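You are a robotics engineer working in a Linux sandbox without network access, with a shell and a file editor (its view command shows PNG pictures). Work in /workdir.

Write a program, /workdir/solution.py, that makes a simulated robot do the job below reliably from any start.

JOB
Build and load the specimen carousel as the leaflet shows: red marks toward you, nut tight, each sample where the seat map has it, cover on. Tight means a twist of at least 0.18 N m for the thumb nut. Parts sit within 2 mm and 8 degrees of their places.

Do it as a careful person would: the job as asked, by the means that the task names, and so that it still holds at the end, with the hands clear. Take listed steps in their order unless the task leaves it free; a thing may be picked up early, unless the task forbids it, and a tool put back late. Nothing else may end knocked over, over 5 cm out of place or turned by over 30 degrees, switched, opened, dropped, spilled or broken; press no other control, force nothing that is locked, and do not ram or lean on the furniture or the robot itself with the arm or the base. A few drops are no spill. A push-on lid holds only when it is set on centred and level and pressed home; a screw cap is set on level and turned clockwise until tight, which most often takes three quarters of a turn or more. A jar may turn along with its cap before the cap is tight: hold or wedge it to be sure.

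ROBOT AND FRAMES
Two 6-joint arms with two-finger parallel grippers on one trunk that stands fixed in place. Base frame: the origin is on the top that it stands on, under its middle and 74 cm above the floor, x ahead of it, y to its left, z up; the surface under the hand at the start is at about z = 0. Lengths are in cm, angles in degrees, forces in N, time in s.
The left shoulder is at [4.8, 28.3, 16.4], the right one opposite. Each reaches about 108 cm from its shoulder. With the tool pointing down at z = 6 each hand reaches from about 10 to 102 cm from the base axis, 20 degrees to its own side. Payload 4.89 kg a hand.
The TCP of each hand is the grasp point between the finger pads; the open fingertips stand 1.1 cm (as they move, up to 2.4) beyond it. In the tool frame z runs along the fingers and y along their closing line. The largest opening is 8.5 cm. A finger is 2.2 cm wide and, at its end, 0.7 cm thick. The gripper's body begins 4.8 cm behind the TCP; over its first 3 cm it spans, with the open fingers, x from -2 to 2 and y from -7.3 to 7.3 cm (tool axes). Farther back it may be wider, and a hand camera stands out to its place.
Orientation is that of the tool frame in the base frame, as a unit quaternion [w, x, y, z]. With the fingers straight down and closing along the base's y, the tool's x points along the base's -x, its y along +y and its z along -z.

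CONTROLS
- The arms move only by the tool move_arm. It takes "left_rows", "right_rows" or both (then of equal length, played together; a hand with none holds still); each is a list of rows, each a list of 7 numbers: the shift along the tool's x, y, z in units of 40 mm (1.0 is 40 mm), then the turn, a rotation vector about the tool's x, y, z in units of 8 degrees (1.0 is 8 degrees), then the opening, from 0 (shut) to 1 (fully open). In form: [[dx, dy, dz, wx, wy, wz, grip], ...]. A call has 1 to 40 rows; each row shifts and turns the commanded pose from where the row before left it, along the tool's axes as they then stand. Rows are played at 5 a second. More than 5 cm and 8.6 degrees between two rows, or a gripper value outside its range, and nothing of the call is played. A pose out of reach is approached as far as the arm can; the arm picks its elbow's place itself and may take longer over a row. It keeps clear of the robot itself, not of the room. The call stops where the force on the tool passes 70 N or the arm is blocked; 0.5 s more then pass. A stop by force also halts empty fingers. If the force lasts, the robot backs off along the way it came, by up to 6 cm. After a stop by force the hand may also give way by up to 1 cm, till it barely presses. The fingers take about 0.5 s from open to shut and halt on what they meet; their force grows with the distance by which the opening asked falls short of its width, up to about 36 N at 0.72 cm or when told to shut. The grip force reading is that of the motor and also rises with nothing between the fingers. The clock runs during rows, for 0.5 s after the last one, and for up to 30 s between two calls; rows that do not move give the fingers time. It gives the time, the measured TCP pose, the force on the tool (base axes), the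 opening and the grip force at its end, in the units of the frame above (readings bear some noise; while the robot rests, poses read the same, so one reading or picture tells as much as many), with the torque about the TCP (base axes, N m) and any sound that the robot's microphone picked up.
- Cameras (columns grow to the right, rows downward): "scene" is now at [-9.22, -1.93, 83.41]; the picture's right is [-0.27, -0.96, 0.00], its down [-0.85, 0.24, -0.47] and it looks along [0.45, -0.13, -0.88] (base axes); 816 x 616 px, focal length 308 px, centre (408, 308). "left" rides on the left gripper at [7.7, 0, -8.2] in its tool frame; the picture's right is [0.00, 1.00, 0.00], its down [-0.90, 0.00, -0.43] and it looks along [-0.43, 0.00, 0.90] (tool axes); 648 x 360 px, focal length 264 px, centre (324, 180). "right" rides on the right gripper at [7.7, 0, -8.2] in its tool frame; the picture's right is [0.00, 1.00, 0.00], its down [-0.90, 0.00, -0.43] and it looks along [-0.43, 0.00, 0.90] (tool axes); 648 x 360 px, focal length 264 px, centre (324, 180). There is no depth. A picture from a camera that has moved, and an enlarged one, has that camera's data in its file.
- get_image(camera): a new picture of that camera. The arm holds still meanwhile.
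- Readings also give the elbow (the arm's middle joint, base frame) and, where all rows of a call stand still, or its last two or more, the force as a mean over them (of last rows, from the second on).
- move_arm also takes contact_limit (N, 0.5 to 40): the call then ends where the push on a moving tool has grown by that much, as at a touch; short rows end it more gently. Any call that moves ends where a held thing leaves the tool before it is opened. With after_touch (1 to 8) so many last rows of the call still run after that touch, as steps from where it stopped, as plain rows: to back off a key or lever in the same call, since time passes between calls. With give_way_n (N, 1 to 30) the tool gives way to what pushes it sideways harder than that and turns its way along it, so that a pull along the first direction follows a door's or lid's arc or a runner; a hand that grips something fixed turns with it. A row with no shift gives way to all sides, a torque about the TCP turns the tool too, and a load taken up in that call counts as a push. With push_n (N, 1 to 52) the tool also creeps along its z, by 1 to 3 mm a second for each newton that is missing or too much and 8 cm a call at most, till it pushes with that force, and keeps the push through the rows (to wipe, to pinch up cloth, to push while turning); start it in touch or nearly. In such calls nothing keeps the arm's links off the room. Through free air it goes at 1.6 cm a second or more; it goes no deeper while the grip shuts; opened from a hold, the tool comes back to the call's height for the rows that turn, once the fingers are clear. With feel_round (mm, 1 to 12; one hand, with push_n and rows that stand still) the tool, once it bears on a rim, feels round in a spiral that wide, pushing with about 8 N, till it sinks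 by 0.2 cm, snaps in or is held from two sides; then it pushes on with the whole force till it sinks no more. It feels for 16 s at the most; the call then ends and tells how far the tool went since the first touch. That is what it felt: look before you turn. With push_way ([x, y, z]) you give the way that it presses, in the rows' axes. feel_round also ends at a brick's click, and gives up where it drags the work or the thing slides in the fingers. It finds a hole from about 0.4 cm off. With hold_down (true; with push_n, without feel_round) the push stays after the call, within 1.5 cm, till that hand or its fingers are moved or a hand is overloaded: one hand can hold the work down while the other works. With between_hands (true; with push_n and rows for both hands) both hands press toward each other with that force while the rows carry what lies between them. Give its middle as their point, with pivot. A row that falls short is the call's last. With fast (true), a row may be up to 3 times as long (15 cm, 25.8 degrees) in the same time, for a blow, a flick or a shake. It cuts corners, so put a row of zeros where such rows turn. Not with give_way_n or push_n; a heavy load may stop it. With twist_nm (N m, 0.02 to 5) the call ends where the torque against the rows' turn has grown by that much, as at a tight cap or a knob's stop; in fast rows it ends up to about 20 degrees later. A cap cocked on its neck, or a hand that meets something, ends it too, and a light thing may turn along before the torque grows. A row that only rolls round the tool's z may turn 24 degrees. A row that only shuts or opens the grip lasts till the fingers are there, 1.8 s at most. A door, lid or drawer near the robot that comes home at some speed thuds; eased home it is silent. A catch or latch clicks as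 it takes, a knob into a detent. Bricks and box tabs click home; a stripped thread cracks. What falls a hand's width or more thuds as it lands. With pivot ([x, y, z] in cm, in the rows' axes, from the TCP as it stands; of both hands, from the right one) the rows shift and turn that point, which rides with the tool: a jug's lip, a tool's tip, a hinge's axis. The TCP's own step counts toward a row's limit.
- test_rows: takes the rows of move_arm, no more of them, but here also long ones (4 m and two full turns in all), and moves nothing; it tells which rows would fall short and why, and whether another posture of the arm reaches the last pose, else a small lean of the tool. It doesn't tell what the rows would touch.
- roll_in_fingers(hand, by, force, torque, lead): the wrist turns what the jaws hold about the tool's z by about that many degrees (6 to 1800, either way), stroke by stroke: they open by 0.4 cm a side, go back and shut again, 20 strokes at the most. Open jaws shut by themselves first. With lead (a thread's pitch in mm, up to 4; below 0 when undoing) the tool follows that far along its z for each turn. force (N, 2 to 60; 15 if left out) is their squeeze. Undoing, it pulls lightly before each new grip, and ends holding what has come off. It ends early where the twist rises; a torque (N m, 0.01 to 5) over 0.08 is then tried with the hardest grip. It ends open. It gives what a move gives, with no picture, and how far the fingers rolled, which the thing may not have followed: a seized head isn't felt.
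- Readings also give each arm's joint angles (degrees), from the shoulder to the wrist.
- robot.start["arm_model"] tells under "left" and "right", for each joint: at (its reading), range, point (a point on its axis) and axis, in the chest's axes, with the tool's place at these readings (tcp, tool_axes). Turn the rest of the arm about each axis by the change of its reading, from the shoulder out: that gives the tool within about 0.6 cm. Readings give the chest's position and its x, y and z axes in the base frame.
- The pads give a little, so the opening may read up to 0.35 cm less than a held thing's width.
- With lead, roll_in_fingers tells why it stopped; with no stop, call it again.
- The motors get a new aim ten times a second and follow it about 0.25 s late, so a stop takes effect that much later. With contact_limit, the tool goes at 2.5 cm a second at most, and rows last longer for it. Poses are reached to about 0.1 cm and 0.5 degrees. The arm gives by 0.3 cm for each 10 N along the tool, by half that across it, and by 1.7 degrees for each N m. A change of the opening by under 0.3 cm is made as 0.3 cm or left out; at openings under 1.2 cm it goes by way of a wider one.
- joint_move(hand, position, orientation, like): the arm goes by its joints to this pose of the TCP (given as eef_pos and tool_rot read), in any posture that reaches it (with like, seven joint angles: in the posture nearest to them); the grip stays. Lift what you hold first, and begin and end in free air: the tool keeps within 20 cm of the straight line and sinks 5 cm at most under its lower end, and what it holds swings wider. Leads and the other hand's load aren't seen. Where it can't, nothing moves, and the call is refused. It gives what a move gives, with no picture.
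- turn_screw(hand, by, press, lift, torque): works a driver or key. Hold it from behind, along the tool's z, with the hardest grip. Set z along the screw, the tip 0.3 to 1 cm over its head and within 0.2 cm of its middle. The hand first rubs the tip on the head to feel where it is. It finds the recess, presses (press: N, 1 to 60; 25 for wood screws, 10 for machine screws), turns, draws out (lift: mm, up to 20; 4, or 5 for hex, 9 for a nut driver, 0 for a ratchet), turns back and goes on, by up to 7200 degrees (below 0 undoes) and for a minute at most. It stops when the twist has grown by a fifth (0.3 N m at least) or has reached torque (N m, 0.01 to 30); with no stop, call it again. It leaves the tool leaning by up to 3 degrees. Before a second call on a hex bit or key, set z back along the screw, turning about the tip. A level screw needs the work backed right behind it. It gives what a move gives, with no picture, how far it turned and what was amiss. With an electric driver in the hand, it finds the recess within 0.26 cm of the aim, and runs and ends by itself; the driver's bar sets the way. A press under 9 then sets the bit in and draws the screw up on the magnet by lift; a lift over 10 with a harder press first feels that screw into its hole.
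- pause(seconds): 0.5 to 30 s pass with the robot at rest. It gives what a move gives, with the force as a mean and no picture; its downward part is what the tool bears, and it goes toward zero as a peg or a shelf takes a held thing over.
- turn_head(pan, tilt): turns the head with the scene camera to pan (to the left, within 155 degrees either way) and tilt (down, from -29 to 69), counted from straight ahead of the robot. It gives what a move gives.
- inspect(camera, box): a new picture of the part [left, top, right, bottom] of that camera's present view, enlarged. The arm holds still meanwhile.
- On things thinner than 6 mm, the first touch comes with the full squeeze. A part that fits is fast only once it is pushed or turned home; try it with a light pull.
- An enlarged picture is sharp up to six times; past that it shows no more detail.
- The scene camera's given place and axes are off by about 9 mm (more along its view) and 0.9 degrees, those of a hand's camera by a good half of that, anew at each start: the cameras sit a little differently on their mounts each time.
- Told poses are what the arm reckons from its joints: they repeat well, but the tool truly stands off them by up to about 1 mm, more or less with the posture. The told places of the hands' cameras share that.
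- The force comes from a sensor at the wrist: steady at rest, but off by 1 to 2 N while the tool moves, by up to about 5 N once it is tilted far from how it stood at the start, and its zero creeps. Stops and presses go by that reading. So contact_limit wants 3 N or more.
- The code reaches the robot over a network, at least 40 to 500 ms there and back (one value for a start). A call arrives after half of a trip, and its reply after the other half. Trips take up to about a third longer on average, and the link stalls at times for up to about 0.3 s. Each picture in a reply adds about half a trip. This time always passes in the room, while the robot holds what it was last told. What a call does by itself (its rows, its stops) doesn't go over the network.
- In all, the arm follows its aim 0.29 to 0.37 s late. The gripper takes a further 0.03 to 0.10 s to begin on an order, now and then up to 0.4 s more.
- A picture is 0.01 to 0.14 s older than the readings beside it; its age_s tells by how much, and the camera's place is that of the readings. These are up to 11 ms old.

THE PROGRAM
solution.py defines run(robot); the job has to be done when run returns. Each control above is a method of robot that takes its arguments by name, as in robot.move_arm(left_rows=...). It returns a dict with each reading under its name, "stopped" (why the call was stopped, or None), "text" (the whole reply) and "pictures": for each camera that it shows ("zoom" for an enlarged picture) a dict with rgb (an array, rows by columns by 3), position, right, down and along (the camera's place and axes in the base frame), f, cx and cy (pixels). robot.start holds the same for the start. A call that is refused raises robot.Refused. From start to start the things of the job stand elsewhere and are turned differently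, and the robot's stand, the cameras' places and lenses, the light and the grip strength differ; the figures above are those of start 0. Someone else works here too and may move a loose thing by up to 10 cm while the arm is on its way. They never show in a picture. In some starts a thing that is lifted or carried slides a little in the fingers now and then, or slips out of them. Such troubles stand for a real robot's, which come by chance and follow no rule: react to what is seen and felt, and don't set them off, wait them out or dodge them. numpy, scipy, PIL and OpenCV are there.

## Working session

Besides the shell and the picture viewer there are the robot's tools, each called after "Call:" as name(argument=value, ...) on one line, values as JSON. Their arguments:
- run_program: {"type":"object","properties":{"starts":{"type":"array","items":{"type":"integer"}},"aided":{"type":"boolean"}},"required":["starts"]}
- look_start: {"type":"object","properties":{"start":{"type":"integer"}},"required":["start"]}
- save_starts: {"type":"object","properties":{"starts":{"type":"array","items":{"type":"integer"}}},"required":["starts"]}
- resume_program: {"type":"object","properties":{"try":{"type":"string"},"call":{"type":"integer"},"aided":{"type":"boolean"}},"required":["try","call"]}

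Start 0 reads:
time_s: 0.0
left_eef_pos: [50.43, 24.56, 33.97]
left_tool_rot: [0.0, 0.001, 1.0, -0.001]
left_wrist_force: [0.0, 0.0, 0.0]
left_ft_torque: [0.0, 0.0, 0.0]
left_width: 8.53
left_finger_force: 0.0
left_joint angles: [5.1, -4.6, 0.0, 95.5, 90.9, 89.9, 5.0]
left_elbow: [2.5, 41.58, 58.81]
right_eef_pos: [53.99, -15.33, 35.32]
right_tool_rot: [0.0, 0.0, 1.0, 0.0]
right_wrist_force: [0.0, 0.0, 0.0]
right_ft_torque: [0.0, 0.0, 0.0]
right_width: 8.53
right_finger_force: 0.2
right_joint angles: [14.9, 5.4, 0.0, 83.4, 88.8, 90.0, 15.0]
right_elbow: [9.69, -40.3, 58.7]
chest position: [0.01, 0.0, 16.38]
chest axes: [[1.0, 0.0, 0.0], [0.0, 1.0, 0.0], [0.0, 0.0, 1.0]]
head pan, tilt: [-15.9, 61.9]
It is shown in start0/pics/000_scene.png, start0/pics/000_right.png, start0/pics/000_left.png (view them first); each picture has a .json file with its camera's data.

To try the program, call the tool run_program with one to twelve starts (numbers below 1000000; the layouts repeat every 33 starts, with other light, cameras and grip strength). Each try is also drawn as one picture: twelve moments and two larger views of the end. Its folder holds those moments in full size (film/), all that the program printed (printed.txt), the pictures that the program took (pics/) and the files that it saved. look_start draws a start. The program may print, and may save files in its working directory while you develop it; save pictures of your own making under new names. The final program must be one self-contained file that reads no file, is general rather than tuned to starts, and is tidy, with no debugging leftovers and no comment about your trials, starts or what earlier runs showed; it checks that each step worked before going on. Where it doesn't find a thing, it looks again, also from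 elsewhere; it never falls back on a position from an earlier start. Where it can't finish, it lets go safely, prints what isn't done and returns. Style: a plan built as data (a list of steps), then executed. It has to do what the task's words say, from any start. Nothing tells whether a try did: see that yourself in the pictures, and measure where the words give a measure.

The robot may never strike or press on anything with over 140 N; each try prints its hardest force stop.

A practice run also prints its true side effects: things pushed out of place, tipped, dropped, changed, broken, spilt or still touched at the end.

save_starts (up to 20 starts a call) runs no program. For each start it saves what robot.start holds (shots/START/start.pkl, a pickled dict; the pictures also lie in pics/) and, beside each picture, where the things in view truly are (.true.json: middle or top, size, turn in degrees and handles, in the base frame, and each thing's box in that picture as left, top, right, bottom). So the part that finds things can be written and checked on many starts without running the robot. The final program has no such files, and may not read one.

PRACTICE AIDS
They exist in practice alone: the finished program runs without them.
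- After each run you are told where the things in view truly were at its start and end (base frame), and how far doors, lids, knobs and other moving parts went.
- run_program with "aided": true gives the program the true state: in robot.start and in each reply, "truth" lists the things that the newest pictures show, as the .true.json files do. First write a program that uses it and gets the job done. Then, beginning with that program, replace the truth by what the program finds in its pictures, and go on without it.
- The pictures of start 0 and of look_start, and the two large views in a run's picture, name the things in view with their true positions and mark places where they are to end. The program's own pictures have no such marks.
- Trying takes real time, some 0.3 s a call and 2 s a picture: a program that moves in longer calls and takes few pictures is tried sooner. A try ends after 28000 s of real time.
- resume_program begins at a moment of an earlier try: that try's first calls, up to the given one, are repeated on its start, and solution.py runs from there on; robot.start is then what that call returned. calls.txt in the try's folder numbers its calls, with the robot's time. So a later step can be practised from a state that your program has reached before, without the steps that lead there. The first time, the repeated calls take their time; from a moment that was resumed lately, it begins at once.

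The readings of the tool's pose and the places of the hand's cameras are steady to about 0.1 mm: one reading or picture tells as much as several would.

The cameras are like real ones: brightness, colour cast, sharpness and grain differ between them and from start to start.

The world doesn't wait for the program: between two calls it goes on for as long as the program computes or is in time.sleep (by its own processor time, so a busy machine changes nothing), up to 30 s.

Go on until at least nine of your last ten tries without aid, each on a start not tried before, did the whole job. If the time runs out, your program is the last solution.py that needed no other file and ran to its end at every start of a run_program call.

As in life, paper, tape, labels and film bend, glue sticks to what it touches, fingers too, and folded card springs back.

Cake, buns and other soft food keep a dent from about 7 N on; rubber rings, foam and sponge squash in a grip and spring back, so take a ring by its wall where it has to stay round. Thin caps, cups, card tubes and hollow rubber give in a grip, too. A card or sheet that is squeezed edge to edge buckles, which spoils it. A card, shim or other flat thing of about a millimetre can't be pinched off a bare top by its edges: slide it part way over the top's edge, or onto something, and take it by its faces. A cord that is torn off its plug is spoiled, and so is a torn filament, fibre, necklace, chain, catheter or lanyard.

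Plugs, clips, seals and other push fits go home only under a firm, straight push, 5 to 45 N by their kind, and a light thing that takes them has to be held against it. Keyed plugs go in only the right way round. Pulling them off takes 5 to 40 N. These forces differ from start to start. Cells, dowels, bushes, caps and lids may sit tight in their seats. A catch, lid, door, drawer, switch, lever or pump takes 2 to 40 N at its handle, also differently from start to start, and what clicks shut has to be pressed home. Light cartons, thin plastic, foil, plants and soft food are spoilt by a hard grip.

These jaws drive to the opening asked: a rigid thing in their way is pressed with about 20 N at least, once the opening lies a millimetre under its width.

```bash
cd /workdir; ls -laR . | head -50; cat start0/pics/*.json; nproc; free -g; python3 -c "import cv2, scipy, numpy; print(cv2.__version__, scipy.__version__, numpy.__version__)"; pip list 2>/dev/null
```

```text
.:
total 16
drwxr-xr-x  4 agent agent 4096 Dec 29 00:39 .
drwxr-xr-x 22 root  root  4096 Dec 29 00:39 ..
drwxr-xr-x  2 agent agent 4096 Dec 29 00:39 pics
drwxr-xr-x  3 agent agent 4096 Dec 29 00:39 start0

./pics:
total 8
drwxr-xr-x 2 agent agent 4096 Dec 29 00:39 .
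drwxr-xr-x 4 agent agent 4096 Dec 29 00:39 ..

./start0:
total 12
drwxr-xr-x 3 agent agent 4096 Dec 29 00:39 .
drwxr-xr-x 4 agent agent 4096 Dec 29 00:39 ..
drwxr-xr-x 2 agent agent 4096 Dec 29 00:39 pics

./start0/pics:
total 1524
drwxr-xr-x 2 agent agent   4096 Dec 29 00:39 .
drwxr-xr-x 3 agent agent   4096 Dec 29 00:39 ..
-rw-r--r-- 1 agent agent    193 Jan  1  1970 000_left.json
-rw-r--r-- 1 agent agent 352069 Jan  1  1970 000_left.png
-rw-r--r-- 1 agent agent    190 Jan  1  1970 000_right.json
-rw-r--r-- 1 agent agent 328459 Jan  1  1970 000_right.png
-rw-r--r-- 1 agent agent    196 Jan  1  1970 000_scene.json
-rw-r--r-- 1 agent agent 854766 Jan  1  1970 000_scene.png
{"position": [42.61, 24.53, 42.15], "right": [0.0005, 1.0, -0.0008], "down": [0.9023, -0.0001, 0.4313], "along": [0.4313, -0.0011, -0.9023], "f": 264.4, "cx": 324.0, "cy": 180.0, "age_s": 0.02}{"position": [46.2, -15.28, 43.5], "right": [0.0002, 1.0, 0.0006], "down": [0.9022, -0.0004, 0.4312], "along": [0.4312, 0.0004, -0.9022], "f": 264.4, "cx": 324.0, "cy": 180.0, "age_s": 0.04}{"position": [-9.22, -1.93, 83.41], "right": [-0.2738, -0.9618, 0.0], "down": [-0.8482, 0.2414, -0.4714], "along": [0.4534, -0.1291, -0.8819], "f": 307.6, "cx": 408.0, "cy": 308.0, "age_s": 0.026}2
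               total        used        free      shared  buff/cache   available
Mem:               3           0           3           0           0           3
Swap:              0           0           0
4.12.0 1.16.1 2.3.5
```

View /workdir/start0/pics/000_scene.png

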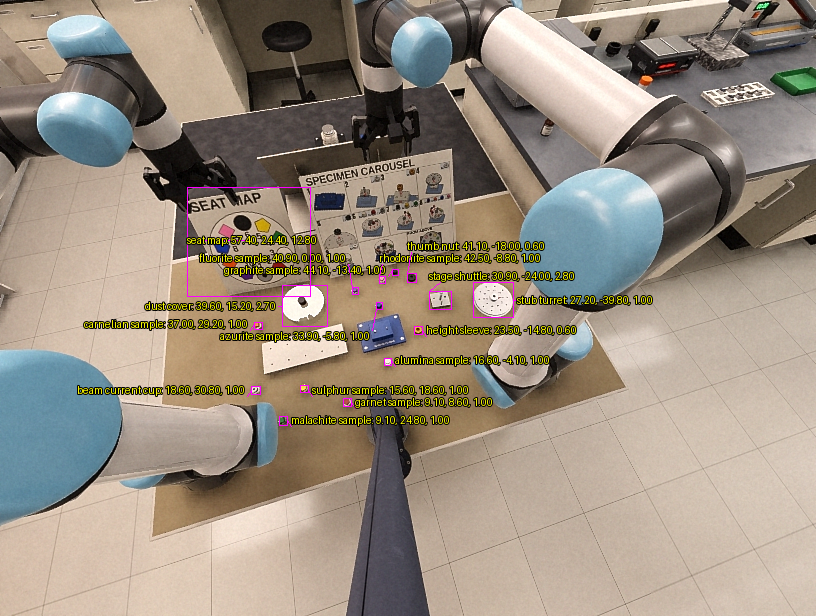

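View /workdir/start0/pics/000_right.png

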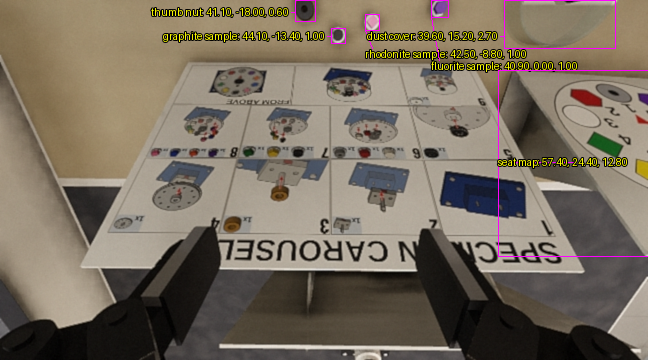

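View /workdir/start0/pics/000_left.png

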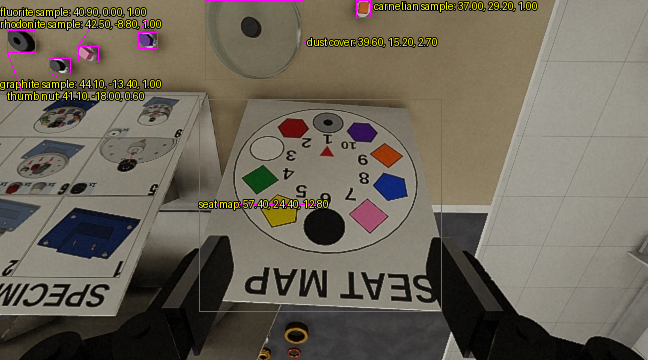

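Call:
save_starts(starts=[0,1,2,3,4,5,6,7,8,9,10,11,12,13,14,15,16,17,18,19])

```text
shots/0: start.pkl, pics/000_scene.true.json, pics/000_right.true.json, pics/000_left.true.json
shots/1: start.pkl, pics/000_scene.true.json, pics/000_right.true.json, pics/000_left.true.json
shots/2: start.pkl, pics/000_scene.true.json, pics/000_right.true.json, pics/000_left.true.json
shots/3: start.pkl, pics/000_scene.true.json, pics/000_right.true.json, pics/000_left.true.json
shots/4: start.pkl, pics/000_scene.true.json, pics/000_right.true.json, pics/000_left.true.json
shots/5: start.pkl, pics/000_scene.true.json, pics/000_right.true.json, pics/000_left.true.json
shots/6: start.pkl, pics/000_scene.true.json, pics/000_right.true.json, pics/000_left.true.json
shots/7: start.pkl, pics/000_scene.true.json, pics/000_right.true.json, pics/000_left.true.json
shots/8: start.pkl, pics/000_scene.true.json, pics/000_right.true.json, pics/000_left.true.json
shots/9: start.pkl, pics/000_scene.true.json, pics/000_right.true.json, pics/000_left.true.json
shots/10: start.pkl, pics/000_scene.true.json, pics/000_right.true.json, pics/000_left.true.json
shots/11: start.pkl, pics/000_scene.true.json, pics/000_right.true.json, pics/000_left.true.json
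shots/12: start.pkl, pics/000_scene.true.json, pics/000_right.true.json, pics/000_left.true.json
shots/13: start.pkl, pics/000_scene.true.json, pics/000_right.true.json, pics/000_left.true.json
shots/14: start.pkl, pics/000_scene.true.json, pics/000_right.true.json, pics/000_left.true.json
shots/15: start.pkl, pics/000_scene.true.json, pics/000_right.true.json, pics/000_left.true.json
shots/16: start.pkl, pics/000_scene.true.json, pics/000_right.true.json, pics/000_left.true.json
shots/17: start.pkl, pics/000_scene.true.json, pics/000_right.true.json, pics/000_left.true.json
shots/18: start.pkl, pics/000_scene.true.json, pics/000_right.true.json, pics/000_left.true.json
shots/19: start.pkl, pics/000_scene.true.json, pics/000_right.true.json, pics/000_left.true.json
```

Call:
look_start(start=1)

```text
time_s: 0.0
left_eef_pos: [49.75, 25.92, 32.14]
left_tool_rot: [0.0, 0.0, 1.0, 0.0]
left_wrist_force: [0.0, 0.0, 0.0]
left_ft_torque: [0.0, 0.0, 0.0]
left_width: 8.5
left_finger_force: 0.1
left_joint angles: [3.5, -6.1, 0.0, 99.4, 93.4, 90.0, 3.5]
left_elbow: [1.51, 41.62, 58.69]
right_eef_pos: [58.56, -20.2, 34.79]
right_tool_rot: [0.0, 0.0, 1.0, 0.0]
right_wrist_force: [0.0, 0.0, 0.0]
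right_ft_torque: [0.0, 0.0, 0.0]
right_width: 8.5
right_finger_force: 0.0
right_joint angles: [8.9, 8.3, 0.0, 80.9, 89.2, 90.0, 8.9]
right_elbow: [11.89, -40.4, 58.51]
chest position: [0.01, 0.02, 16.43]
chest axes: [[1.0, 0.0, 0.0], [0.0, 1.0, 0.0], [0.0, 0.0, 1.0]]
pictures: runs/002_start1/pics/000_scene.png, runs/002_start1/pics/000_right.png, runs/002_start1/pics/000_left.png
```

Call:
save_starts(starts=[20,21,22,23,24,25,26,27,28,29,30,31,32,33,34,35,36,37,38,39])

```text
shots/20: start.pkl, pics/000_scene.true.json, pics/000_right.true.json, pics/000_left.true.json
shots/21: start.pkl, pics/000_scene.true.json, pics/000_right.true.json, pics/000_left.true.json
shots/22: start.pkl, pics/000_scene.true.json, pics/000_right.true.json, pics/000_left.true.json
shots/23: start.pkl, pics/000_scene.true.json, pics/000_right.true.json, pics/000_left.true.json
shots/24: start.pkl, pics/000_scene.true.json, pics/000_right.true.json, pics/000_left.true.json
shots/25: start.pkl, pics/000_scene.true.json, pics/000_right.true.json, pics/000_left.true.json
shots/26: start.pkl, pics/000_scene.true.json, pics/000_right.true.json, pics/000_left.true.json
shots/27: start.pkl, pics/000_scene.true.json, pics/000_right.true.json, pics/000_left.true.json
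shots/28: start.pkl, pics/000_scene.true.json, pics/000_right.true.json, pics/000_left.true.json
shots/29: start.pkl, pics/000_scene.true.json, pics/000_right.true.json, pics/000_left.true.json
shots/30: start.pkl, pics/000_scene.true.json, pics/000_right.true.json, pics/000_left.true.json
shots/31: start.pkl, pics/000_scene.true.json, pics/000_right.true.json, pics/000_left.true.json
shots/32: start.pkl, pics/000_scene.true.json, pics/000_right.true.json, pics/000_left.true.json
shots/33: start.pkl, pics/000_scene.true.json, pics/000_right.true.json, pics/000_left.true.json
shots/34: start.pkl, pics/000_scene.true.json, pics/000_right.true.json, pics/000_left.true.json
shots/35: start.pkl, pics/000_scene.true.json, pics/000_right.true.json, pics/000_left.true.json
shots/36: start.pkl, pics/000_scene.true.json, pics/000_right.true.json, pics/000_left.true.json
shots/37: start.pkl, pics/000_scene.true.json, pics/000_right.true.json, pics/000_left.true.json
shots/38: start.pkl, pics/000_scene.true.json, pics/000_right.true.json, pics/000_left.true.json
shots/39: start.pkl, pics/000_scene.true.json, pics/000_right.true.json, pics/000_left.true.json
```

```bash
cd /workdir; ls shots/0 shots/0/pics; cat shots/0/pics/000_scene.true.json; echo; python3 -c "
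import pickle
d=pickle.load(open('shots/0/start.pkl','rb'))
for k,v in d.items():
    if k=='pictures':
        for c,p in v.items(): print(c,{a:(b if a!='rgb' else b.shape) for a,b in p.items()})
    else: print(repr(k),v)
"
```

```text
shots/0:
pics
start.pkl

shots/0/pics:
000_left.json
000_left.png
000_left.true.json
000_right.json
000_right.png
000_right.true.json
000_scene.json
000_scene.png
000_scene.true.json
{"time_s": 0.0, "things": [{"name": "stage shuttle", "centre": [30.9, -24.0, 2.8], "size": [5.4, 4.6, 5.5], "yaw": 84.0, "tilt": 0, "foot_top_z": [0.0, 5.5], "box": [429, 291, 451, 309]}, {"name": "height sleeve", "centre": [23.5, -14.8, 0.6], "size": [2.2, 2.1, 1.2], "yaw": -154.0, "tilt": 0, "foot_top_z": [0.0, 1.2], "box": [414, 326, 422, 334]}, {"name": "stub turret", "centre": [27.2, -39.8, 1.0], "size": [12.1, 12.1, 2.0], "yaw": -11.0, "tilt": 0, "foot_top_z": [0.0, 2.0], "box": [473, 282, 513, 317]}, {"name": "beam current cup", "centre": [18.6, 30.8, 1.0], "size": [1.9, 1.9, 2.0], "yaw": 172.0, "tilt": 0, "foot_top_z": [0.0, 2.1], "box": [251, 386, 260, 394]}, {"name": "garnet sample", "centre": [9.1, 8.6, 1.0], "size": [1.9, 1.9, 2.0], "yaw": 59.0, "tilt": 0, "foot_top_z": [0.0, 2.1], "box": [343, 398, 351, 406]}, {"name": "alumina sample", "centre": [16.6, -4.1, 1.0], "size": [1.9, 1.9, 2.0], "yaw": 29.0, "tilt": 0, "foot_top_z": [0.0, 2.1], "box": [384, 358, 391, 365]}, {"name": "malachite sample", "centre": [9.1, 24.8, 1.0], "size": [1.9, 1.9, 2.0], "yaw": 47.0, "tilt": 0, "foot_top_z": [0.0, 2.1], "box": [279, 416, 287, 425]}, {"name": "sulphur sample", "centre": [15.6, 18.6, 1.0], "size": [1.9, 1.9, 2.0], "yaw": 151.0, "tilt": 0, "foot_top_z": [0.0, 2.1], "box": [300, 385, 308, 392]}, {"name": "graphite sample", "centre": [44.1, -13.4, 1.0], "size":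 [1.9, 1.9, 2.0], "yaw": -17.0, "tilt": 0, "foot_top_z": [0.0, 2.1], "box": [392, 269, 398, 275]}, {"name": "rhodonite sample", "centre": [42.5, -8.8, 1.0], "size": [1.9, 1.9, 2.0], "yaw": -91.0, "tilt": 0, "foot_top_z": [0.0, 2.1], "box": [379, 276, 385, 283]}, {"name": "azurite sample", "centre": [33.9, -5.8, 1.0], "size": [1.9, 1.9, 2.0], "yaw": -110.0, "tilt": 0, "foot_top_z": [0.0, 2.1], "box": [376, 302, 382, 309]}, {"name": "carnelian sample", "centre": [37.0, 29.2, 1.0], "size": [1.9, 1.9, 2.0], "yaw": -49.0, "tilt": 0, "foot_top_z": [0.0, 2.1], "box": [254, 322, 262, 329]}, {"name": "fluorite sample", "centre": [40.9, 0.0, 1.0], "size": [1.9, 1.9, 2.0], "yaw": 97.0, "tilt": 0, "foot_top_z": [0.0, 2.1], "box": [352, 287, 358, 294]}, {"name": "dust cover", "centre": [39.6, 15.2, 2.7], "size": [12.0, 12.0, 5.4], "yaw": -87.0, "tilt": 0, "foot_top_z": [0.0, 5.4], "box": [282, 285, 327, 326]}, {"name": "thumb nut", "centre": [41.1, -18.0, 0.6], "size": [2.6, 2.5, 1.2], "yaw": 47.0, "tilt": 0, "foot_top_z": [0.0, 1.2], "box": [407, 273, 416, 282]}, {"name": "seat map", "centre": [57.4, 24.4, 12.8], "size": [24.0, 16.4, 25.7], "yaw": -93.0, "tilt": 0, "foot_top_z": [0.0, 25.7], "box": [187, 187, 310, 296]}]}
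'stopped' None
'text' time_s: 0.0
left_eef_pos: [50.43, 24.56, 33.97]
left_tool_rot: [0.0, 0.001, 1.0, -0.001]
left_wrist_force: [0.0, 0.0, 0.0]
left_ft_torque: [0.0, 0.0, 0.0]
left_width: 8.53
left_finger_force: 0.0
left_joint angles: [5.1, -4.6, 0.0, 95.5, 90.9, 89.9, 5.0]
left_elbow: [2.5, 41.58, 58.81]
right_eef_pos: [53.99, -15.33, 35.32]
right_tool_rot: [0.0, 0.0, 1.0, 0.0]
right_wrist_force: [0.0, 0.0, 0.0]
right_ft_torque: [0.0, 0.0, 0.0]
right_width: 8.53
right_finger_force: 0.2
right_joint angles: [14.9, 5.4, 0.0, 83.4, 88.8, 90.0, 15.0]
right_elbow: [9.69, -40.3, 58.7]
chest position: [0.01, 0.0, 16.38]
chest axes: [[1.0, 0.0, 0.0], [0.0, 1.0, 0.0], [0.0, 0.0, 1.0]]
head pan, tilt: [-15.9, 61.9]
'time_s' 0.0
'left_eef_pos' [50.43, 24.56, 33.97]
'left_tool_rot' [0.0, 0.001, 1.0, -0.001]
'left_wrist_force' [0.0, 0.0, 0.0]
'left_ft_torque' [0.0, 0.0, 0.0]
'left_width' 8.53
'left_finger_force' 0.0
'left_joint angles' [5.1, -4.6, 0.0, 95.5, 90.9, 89.9, 5.0]
'left_elbow' [2.5, 41.58, 58.81]
'right_eef_pos' [53.99, -15.33, 35.32]
'right_tool_rot' [0.0, 0.0, 1.0, 0.0]
'right_wrist_force' [0.0, 0.0, 0.0]
'right_ft_torque' [0.0, 0.0, 0.0]
'right_width' 8.53
'right_finger_force' 0.2
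'right_joint angles' [14.9, 5.4, 0.0, 83.4, 88.8, 90.0, 15.0]
'right_elbow' [9.69, -40.3, 58.7]
'chest position' [0.01, 0.0, 16.38]
'chest axes' [[1.0, 0.0, 0.0], [0.0, 1.0, 0.0], [0.0, 0.0, 1.0]]
'head pan, tilt' [-15.9, 61.9]
scene {'position': array([-9.22, -1.93, 83.41]), 'right': array([-0.2738, -0.9618,  0.    ]), 'down': array([-0.8482,  0.2414, -0.4714]), 'along': array([ 0.4534, -0.1291, -0.8819]), 'f': 307.6, 'cx': 408.0, 'cy': 308.0, 'age_s': 0.026, 'rgb': (616, 816, 3)}
right {'position': array([ 46.2 , -15.28,  43.5 ]), 'right': array([2.e-04, 1.e+00, 6.e-04]), 'down': array([ 9.022e-01, -4.000e-04,  4.312e-01]), 'along': array([ 4.312e-01,  4.000e-04, -9.022e-01]), 'f': 264.4, 'cx': 324.0, 'cy': 180.0, 'age_s': 0.04, 'rgb': (360, 648, 3)}
left {'position': array([42.61, 24.53, 42.15]), 'right': array([ 5.e-04,  1.e+00, -8.e-04]), 'down': array([ 9.023e-01, -1.000e-04,  4.313e-01]), 'along': array([ 0.4313, -0.0011, -0.9023]), 'f': 264.4, 'cx': 324.0, 'cy': 180.0, 'age_s': 0.02, 'rgb': (360, 648, 3)}
'arm_model' {'left': {'at': [5.09, -4.6, 0.0, 95.48, 90.91, 89.93, 5.03], 'range': [[-170.0, 170.0], [-95.0, 112.0], [0.0, 0.0], [2.0, 164.0], [-66.0, 273.0], [-170.0, 170.0], [-175.0, 175.0]], 'point': [[6.0, 42.0, 0.0], [4.78, 28.25, 0.0], [4.78, 28.25, 0.0], [2.54, 41.61, 42.37], [41.58, 38.13, 41.76], [40.46, 25.48, 41.76], [50.42, 24.58, 31.77]], 'axis': [[0.0, 0.0, -1.0], [0.0887, 0.9961, 0.0], [0.0, 0.0, 0.0], [0.0887, 0.9961, 0.0], [-0.0887, -0.9961, 0.0], [0.9961, -0.0887, 0.0004], [-0.0003, 0.0012, 1.0]], 'slides': [False, False, False, False, False, False, False], 'tcp': [50.43, 24.56, 17.56], 'tool_axes': [[-1.0, 0.001, -0.0003], [0.001, 1.0, -0.0012], [0.0003, -0.0012, -1.0]]}, 'right': {'at': [14.93, 5.44, 0.0, 83.38, 88.83, 89.99, 14.95], 'range':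 [[-170.0, 170.0], [-95.0, 112.0], [0.0, 0.0], [2.0, 164.0], [-66.0, 273.0], [-170.0, 170.0], [-175.0, 175.0]], 'point': [[6.0, -42.0, 0.0], [2.44, -28.67, 0.0], [2.44, -28.67, 0.0], [9.71, -40.28, 42.31], [47.58, -30.19, 43.12], [44.31, -17.92, 43.12], [53.97, -15.34, 33.12]], 'axis': [[0.0, 0.0, 1.0], [-0.2577, 0.9662, 0.0], [0.0, 0.0, 0.0], [-0.2577, 0.9662, 0.0], [0.2577, -0.9662, 0.0], [-0.9662, -0.2577, -0.0002], [0.0001, 0.0003, -1.0]], 'slides': [False, False, False, False, False, False, False], 'tcp': [53.98, -15.33, 18.92], 'tool_axes': [[-1.0, 0.0004, -0.0001], [0.0004, 1.0, 0.0003], [0.0001, 0.0003, -1.0]]}}
```

View /workdir/runs/002_start1/pics/000_scene.png

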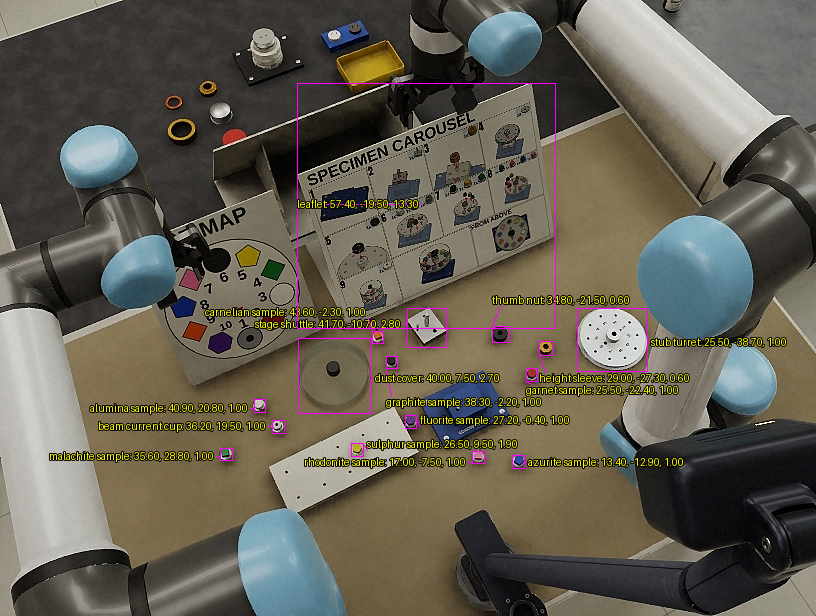

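```bash
cd /workdir; python3 -c "
import pickle,json,numpy as np
from collections import defaultdict
D=defaultdict(list)
for s in range(40):
    d=pickle.load(open(f'shots/{s}/start.pkl','rb'))
    p=d['pictures']['scene']
    T={}
    for c in ['scene','left','right']:
        for t in json.load(open(f'shots/{s}/pics/000_{c}.true.json'))['things']: T[t['name']]=t
    print(s,p['position'],p['f'],p['rgb'].shape,d['pictures']['left']['f'],d['pictures']['left']['rgb'].shape,d['head pan, tilt'],d['left_eef_pos'],d['right_eef_pos'],len(T))
    for n,t in T.items(): D[n].append(t['centre']+[t['yaw'],t['tilt']]+t['size'])
np.set_printoptions(suppress=True,linewidth=200)
for n,v in D.items():
    v=np.array(v);print(n,len(v),v.min(0),v.max(0))
"
python3 -c "
import cv2,numpy as np
for k in range(2):
    ims=[cv2.imread(f'/workdir/shots/{s}/pics/000_scene.png') for s in range(2+k*4,6+k*4)]
    cv2.imwrite(f'/tmp/m{k}.png',np.vstack([np.hstack(ims[:2]),np.hstack(ims[2:])]))
"
```

```text
0 [-9.22 -1.93 83.41] 307.6 (616, 816, 3) 264.4 (360, 648, 3) [-15.9, 61.9] [50.43, 24.56, 33.97] [53.99, -15.33, 35.32] 16Traceback (most recent call last):
  File "<string>", line 11, in <module>
    print(s,p['position'],p['f'],p['rgb'].shape,d['pictures']['left']['f'],d['pictures']['left']['rgb'].shape,d['head pan, tilt'],d['left_eef_pos'],d['right_eef_pos'],len(T))
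                                                                                                              ~^^^^^^^^^^^^^^^^^^
KeyError: 'head pan, tilt'
```

View /tmp/m0.png

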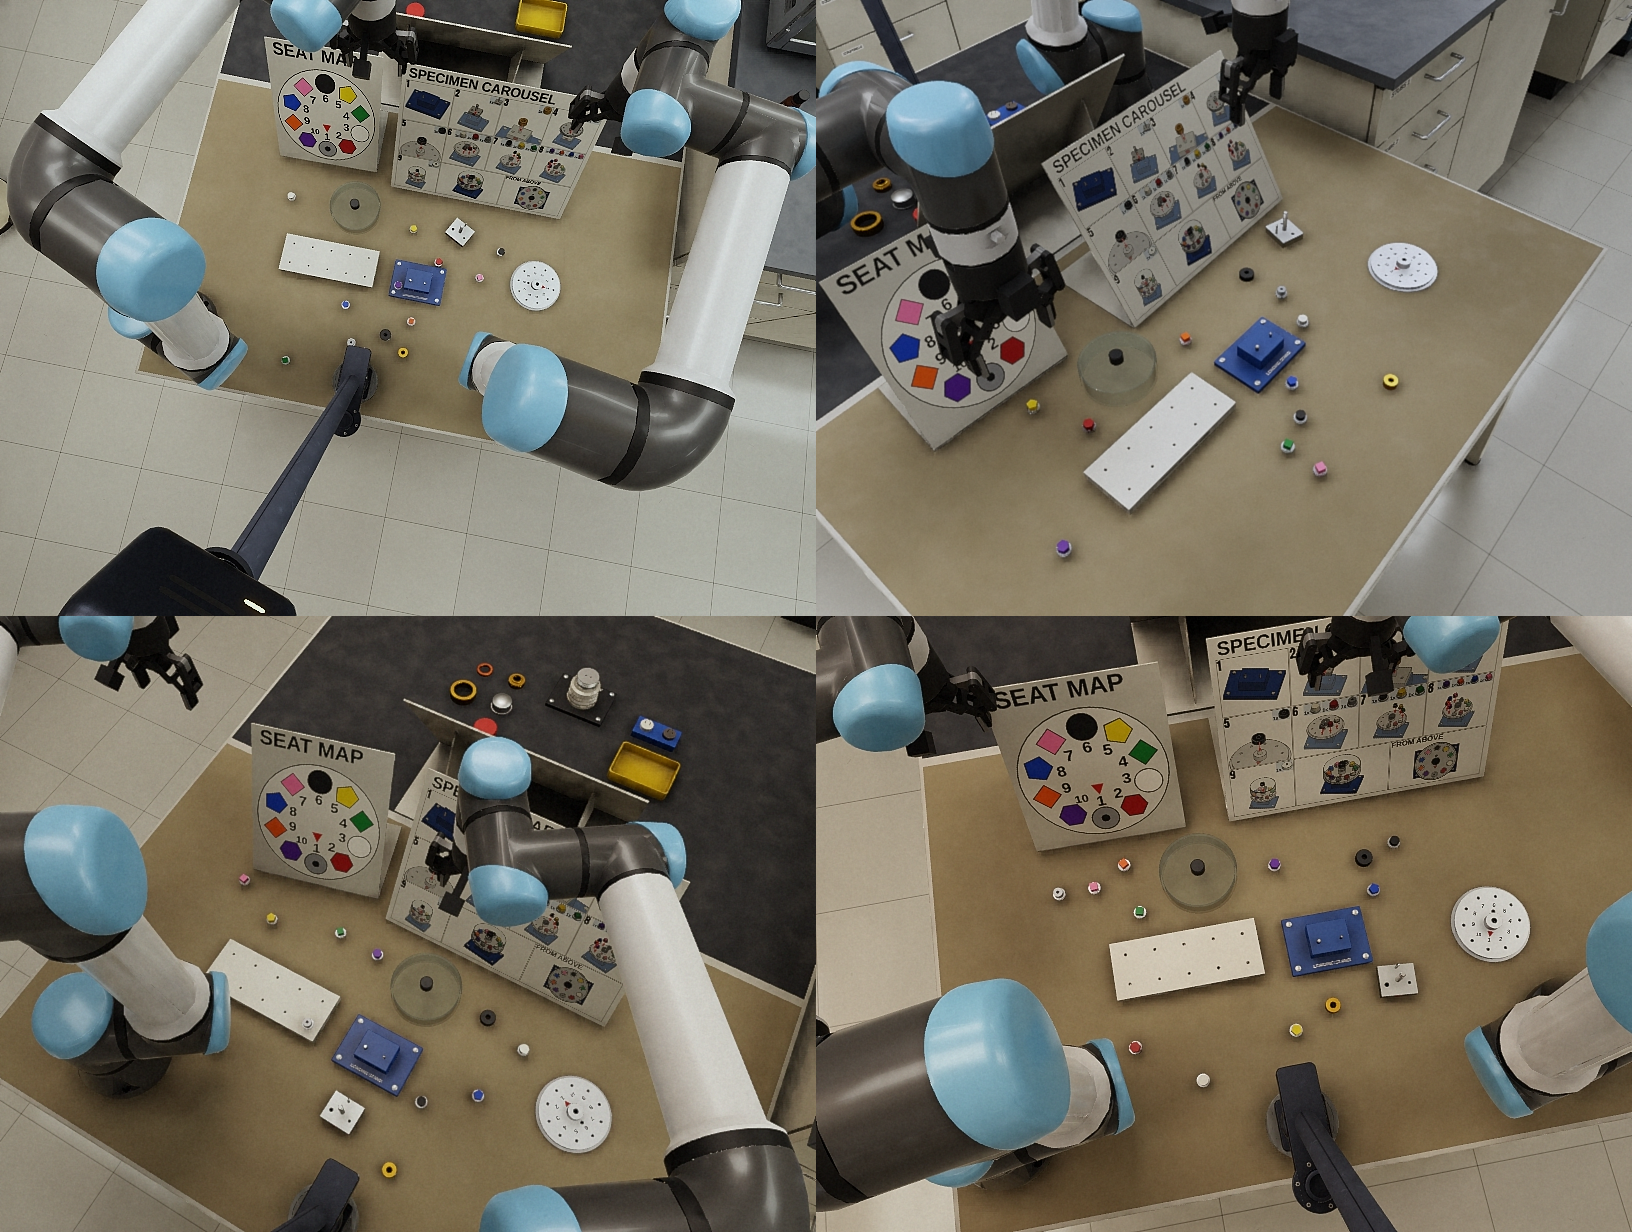

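```bash
cd /workdir; python3 -c "
import pickle,json,numpy as np
from collections import defaultdict
D=defaultdict(list)
np.set_printoptions(suppress=True,linewidth=200)
for s in range(40):
    d=pickle.load(open(f'shots/{s}/start.pkl','rb'))
    p=d['pictures']['scene']
    T={}
    for c in ['scene','left','right']:
        for t in json.load(open(f'shots/{s}/pics/000_{c}.true.json'))['things']: T[t['name']]=t
    print(s,p['position'],p['f'],p['rgb'].shape,d['pictures']['left']['f'],d['pictures']['left']['rgb'].shape,d.get('head pan, tilt'),d['left_eef_pos'],d['right_eef_pos'],len(T))
    for n,t in T.items(): D[n].append(t['centre']+[t['yaw'],t['tilt']]+t['size'])
for n,v in D.items():
    v=np.array(v);print(n,len(v),v.min(0),v.max(0))
"
python3 -c "
import cv2,numpy as np
ims=[cv2.resize(cv2.imread(f'/workdir/shots/{s}/pics/000_left.png')[::-1,::-1],(388,216),interpolation=cv2.INTER_AREA) for s in range(35)]
cv2.imwrite(f'/tmp/m0.png',np.vstack([np.hstack(ims[i:i+5]) for i in range(0,35,5)]))
"
```

```text
0 [-9.22 -1.93 83.41] 307.6 (616, 816, 3) 264.4 (360, 648, 3) [-15.9, 61.9] [50.43, 24.56, 33.97] [53.99, -15.33, 35.32] 16
1 [-13.68  21.31 130.83] 846.2 (616, 816, 3) 264.4 (360, 648, 3) None [49.75, 25.92, 32.14] [58.56, -20.2, 34.79] 16
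2 [  2.91  -8.47 112.2 ] 488.1 (616, 816, 3) 264.4 (360, 648, 3) None [55.82, 5.35, 34.82] [50.9, -35.92, 35.92] 16
3 [117.16 -54.17  90.85] 733.1 (616, 816, 3) 264.4 (360, 648, 3) None [60.23, 20.71, 32.06] [66.25, -30.33, 29.48] 16
4 [  0.69 -13.17 114.73] 708.1 (616, 816, 3) 264.4 (360, 648, 3) None [53.69, 58.05, 30.54] [47.47, 1.0, 25.29] 15
5 [  0.39   9.07 110.  ] 748.3 (616, 816, 3) 264.4 (360, 648, 3) None [55.21, 35.92, 28.16] [53.79, -15.98, 26.72] 16
6 [-26.9   25.46 146.68] 846.2 (616, 816, 3) 264.4 (360, 648, 3) None [46.59, 51.49, 31.13] [38.5, 5.67, 32.45] 16
7 [-9.46  0.95 83.04] 402.0 (616, 816, 3) 264.4 (360, 648, 3) [8.3, 65.0] [45.18, 61.37, 36.14] [46.92, 7.19, 26.36] 16
8 [ -4.97   3.87 114.71] 707.4 (616, 816, 3) 264.4 (360, 648, 3) None [48.71, 44.16, 30.32] [55.37, -8.97, 27.35] 16
9 [  1.43  -0.83 113.32] 544.1 (616, 816, 3) 264.4 (360, 648, 3) None [61.21, 29.82, 33.78] [55.45, -29.03, 32.04] 16
10 [-8.91  0.16 83.44] 333.0 (616, 816, 3) 264.4 (360, 648, 3) [1.3, 61.6] [49.82, 43.97, 33.43] [55.33, -9.16, 27.47] 15
11 [-8.88  0.72 83.51] 323.3 (616, 816, 3) 264.4 (360, 648, 3) [5.8, 61.1] [64.24, 33.6, 33.48] [54.07, -14.97, 25.63] 16
12 [ -8.9   -1.01 107.31] 760.2 (616, 816, 3) 264.4 (360, 648, 3) None [55.95, 3.51, 35.75] [55.14, -47.81, 31.86] 16
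13 [116.73  68.8   72.98] 735.1 (616, 816, 3) 264.4 (360, 648, 3) None [56.85, 23.44, 30.96] [65.35, -28.18, 27.23] 16
14 [-11.83  28.22 109.43] 675.7 (616, 816, 3) 264.4 (360, 648, 3) None [54.97, 41.7, 25.55] [47.48, -0.04, 25.74] 15
15 [ -8.07 -11.94 104.5 ] 778.1 (616, 816, 3) 264.4 (360, 648, 3) None [53.58, 27.97, 25.84] [54.26, -14.36, 28.36] 16
16 [-10.2   -0.33  82.46] 408.1 (616, 816, 3) 264.4 (360, 648, 3) [-3.2, 70.4] [54.24, 48.88, 26.08] [47.16, 5.53, 27.39] 16
17 [-7.47 70.63 66.86] 723.7 (616, 816, 3) 264.4 (360, 648, 3) None [51.06, 23.28, 31.58] [53.52, -16.93, 33.53] 15
18 [ -3.85  -4.04 103.62] 620.6 (616, 816, 3) 264.4 (360, 648, 3) None [59.05, 23.06, 29.34] [53.49, -16.91, 33.19] 16
19 [-11.53  11.45 114.46] 714.1 (616, 816, 3) 264.4 (360, 648, 3) None [52.36, 57.5, 25.23] [56.13, -1.59, 30.2] 15
20 [ -9.89   3.45 107.83] 707.7 (616, 816, 3) 264.4 (360, 648, 3) None [59.98, 28.46, 32.91] [53.3, -17.47, 26.3] 16
21 [-11.07   5.08 144.39] 835.2 (616, 816, 3) 264.4 (360, 648, 3) None [44.62, 40.03, 34.12] [47.23, 4.62, 29.74] 16
22 [ -0.52   5.22 119.94] 552.0 (616, 816, 3) 264.4 (360, 648, 3) None [50.6, 55.9, 32.6] [55.62, -7.15, 35.29] 15
23 [-10.17   6.83 104.37] 810.3 (616, 816, 3) 264.4 (360, 648, 3) None [55.87, 5.46, 31.37] [40.01, -45.92, 28.96] 16
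24 [  1.85 -66.91  63.52] 687.9 (616, 816, 3) 264.4 (360, 648, 3) None [56.54, 23.63, 25.47] [53.38, -17.31, 34.63] 16
25 [ -8.2   -1.63 101.67] 699.6 (616, 816, 3) 264.4 (360, 648, 3) None [49.8, 25.84, 34.58] [61.14, -19.3, 25.37] 15
26 [-12.92 -12.84 137.93] 829.4 (616, 816, 3) 264.4 (360, 648, 3) None [54.8, 25.5, 33.64] [57.19, -26.32, 33.63] 16
27 [-9.74 -0.64 82.8 ] 389.0 (616, 816, 3) 264.4 (360, 648, 3) [-5.8, 67.2] [64.1, 44.28, 32.72] [53.9, -15.56, 35.05] 16
28 [-9.89 -0.09 82.66] 368.0 (616, 816, 3) 264.4 (360, 648, 3) [-0.8, 68.4] [54.17, 14.64, 31.19] [49.67, -26.09, 26.7] 16
29 [ -7.2   14.64 104.53] 725.6 (616, 816, 3) 264.4 (360, 648, 3) None [48.62, 28.1, 34.35] [52.11, -20.71, 25.36] 16
30 [-9.27 -1.94 83.37] 312.8 (616, 816, 3) 264.4 (360, 648, 3) [-16.1, 62.2] [54.57, 12.94, 32.39] [64.98, -29.41, 30.77] 16
31 [ -2.54   4.   112.39] 675.2 (616, 816, 3) 264.4 (360, 648, 3) None [48.07, 53.43, 34.97] [47.45, 0.91, 29.82] 16
32 [  3.76  -8.12 105.1 ] 687.0 (616, 816, 3) 264.4 (360, 648, 3) None [49.45, 26.46, 35.58] [54.72, -12.43, 34.06] 16
33 [ -8.83  -7.78 108.2 ] 785.1 (616, 816, 3) 264.4 (360, 648, 3) None [59.29, 26.33, 28.17] [62.36, -22.13, 31.35] 16
34 [-12.52 -80.22  69.01] 846.2 (616, 816, 3) 264.4 (360, 648, 3) None [57.66, 32.23, 31.46] [53.35, -17.38, 32.1] 15
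35 [-10.17  -1.64  82.63] 408.8 (616, 816, 3) 264.4 (360, 648, 3) [-15.7, 68.8] [55.62, 7.31, 25.73] [60.39, -43.23, 30.74] 16
36 [130.88 -60.35  75.94] 771.7 (616, 816, 3) 264.4 (360, 648, 3) None [52.84, 18.94, 34.99] [49.73, -25.96, 29.91] 16
37 [ -0.05 -82.12  41.52] 821.8 (616, 816, 3) 264.4 (360, 648, 3) None [47.37, 53.88, 26.24] [38.8, 2.49, 34.32] 15
38 [-8.74 -0.22 83.6 ] 323.9 (616, 816, 3) 264.4 (360, 648, 3) [-1.7, 60.4] [54.98, 40.56, 31.84] [55.73, -6.84, 27.76] 16
39 [-27.32  28.62 146.92] 846.2 (616, 816, 3) 264.4 (360, 648, 3) None [43.8, 55.9, 29.5] [46.7, 8.67, 25.97] 16
stage shuttle 39 [   9.5  -26.7    2.8 -179.     0.     5.4    4.6    5.5] [ 60.4  29.8   2.8 165.    0.    5.4   4.6   5.5]
height sleeve 39 [   6.5  -32.9    0.6 -154.     0.     2.2    2.1    1.2] [ 93.4  12.6   0.6 162.    0.    2.2   2.1   1.2]
stub turret 37 [   5.7  -44.6    1.  -180.     0.    12.1   12.1    2. ] [ 81.7  37.6   1.  179.    0.   12.1  12.1   2. ]
beam current cup 37 [   2.1  -17.3    0.9 -172.     0.     1.9    1.9    2. ] [ 83.2  32.5   2.  172.  180.    1.9   1.9   2. ]
garnet sample 36 [   2.5  -22.4    0.8 -174.     0.     1.9    1.9    2. ] [ 63.9  40.    2.  165.   43.    1.9   1.9   2. ]
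alumina sample 40 [   6.8  -20.     0.8 -166.     0.     1.9    1.9    2. ] [ 76.   32.5   2.  175.  103.    1.9   1.9   2. ]
malachite sample 36 [   1.6  -28.2    1.  -169.     0.     1.9    1.9    2. ] [ 88.2  34.2   1.  180.    0.    1.9   1.9   2. ]
sulphur sample 38 [   7.1  -25.4    0.8 -161.     0.     1.9    1.9    2. ] [ 93.   35.8   2.  177.   41.    1.9   1.9   2. ]
graphite sample 39 [   4.   -27.6    0.8 -177.     0.     1.9    1.9    2. ] [ 86.7  20.1   2.  179.  102.    1.9   1.9   2. ]
rhodonite sample 38 [   7.7  -30.     0.9 -176.     0.     1.9    1.9    2. ] [ 93.9  42.9   1.9 137.  112.    1.9   1.9   2. ]
azurite sample 39 [   8.1  -22.3    1.  -178.     0.     1.9    1.9    2. ] [ 84.6  32.5   2.  150.    0.    1.9   1.9   2. ]
carnelian sample 37 [   8.7   -9.8    0.8 -171.     0.     1.9    1.9    2. ] [ 93.9  34.3   2.  169.  112.    1.9   1.9   2. ]
fluorite sample 36 [   3.8  -37.3    0.9 -163.     0.     1.9    1.9    2. ] [ 75.1  25.9   2.  180.  180.    1.9   1.9   2. ]
dust cover 40 [  34.2  -30.4    2.7 -180.     0.    12.    12.     5.4] [ 60.   35.7   2.7 179.    0.   12.   12.    5.4]
thumb nut 39 [  11.8  -34.     0.6 -177.     0.     2.6    2.5    1.2] [ 87.9  16.9   0.6 178.    0.    2.6   2.5   1.2]
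seat map 27 [ 41.8 -26.9  12.8 -98.    0.   24.   16.4  25.7] [58.7 34.5 12.8 88.   0.  24.  16.4 25.7]
leaflet 32 [ 43.5 -22.3  13.3 -91.    0.   42.   19.3  26.5] [78.6 16.5 13.3 92.   0.  42.  19.3 26.5]
stub storage block 2 [ 26.5  22.    0.8 -90.    0.   22.4   8.8   1.6] [ 26.5  27.    0.8 -90.    0.   22.4   8.8   1.6]
```

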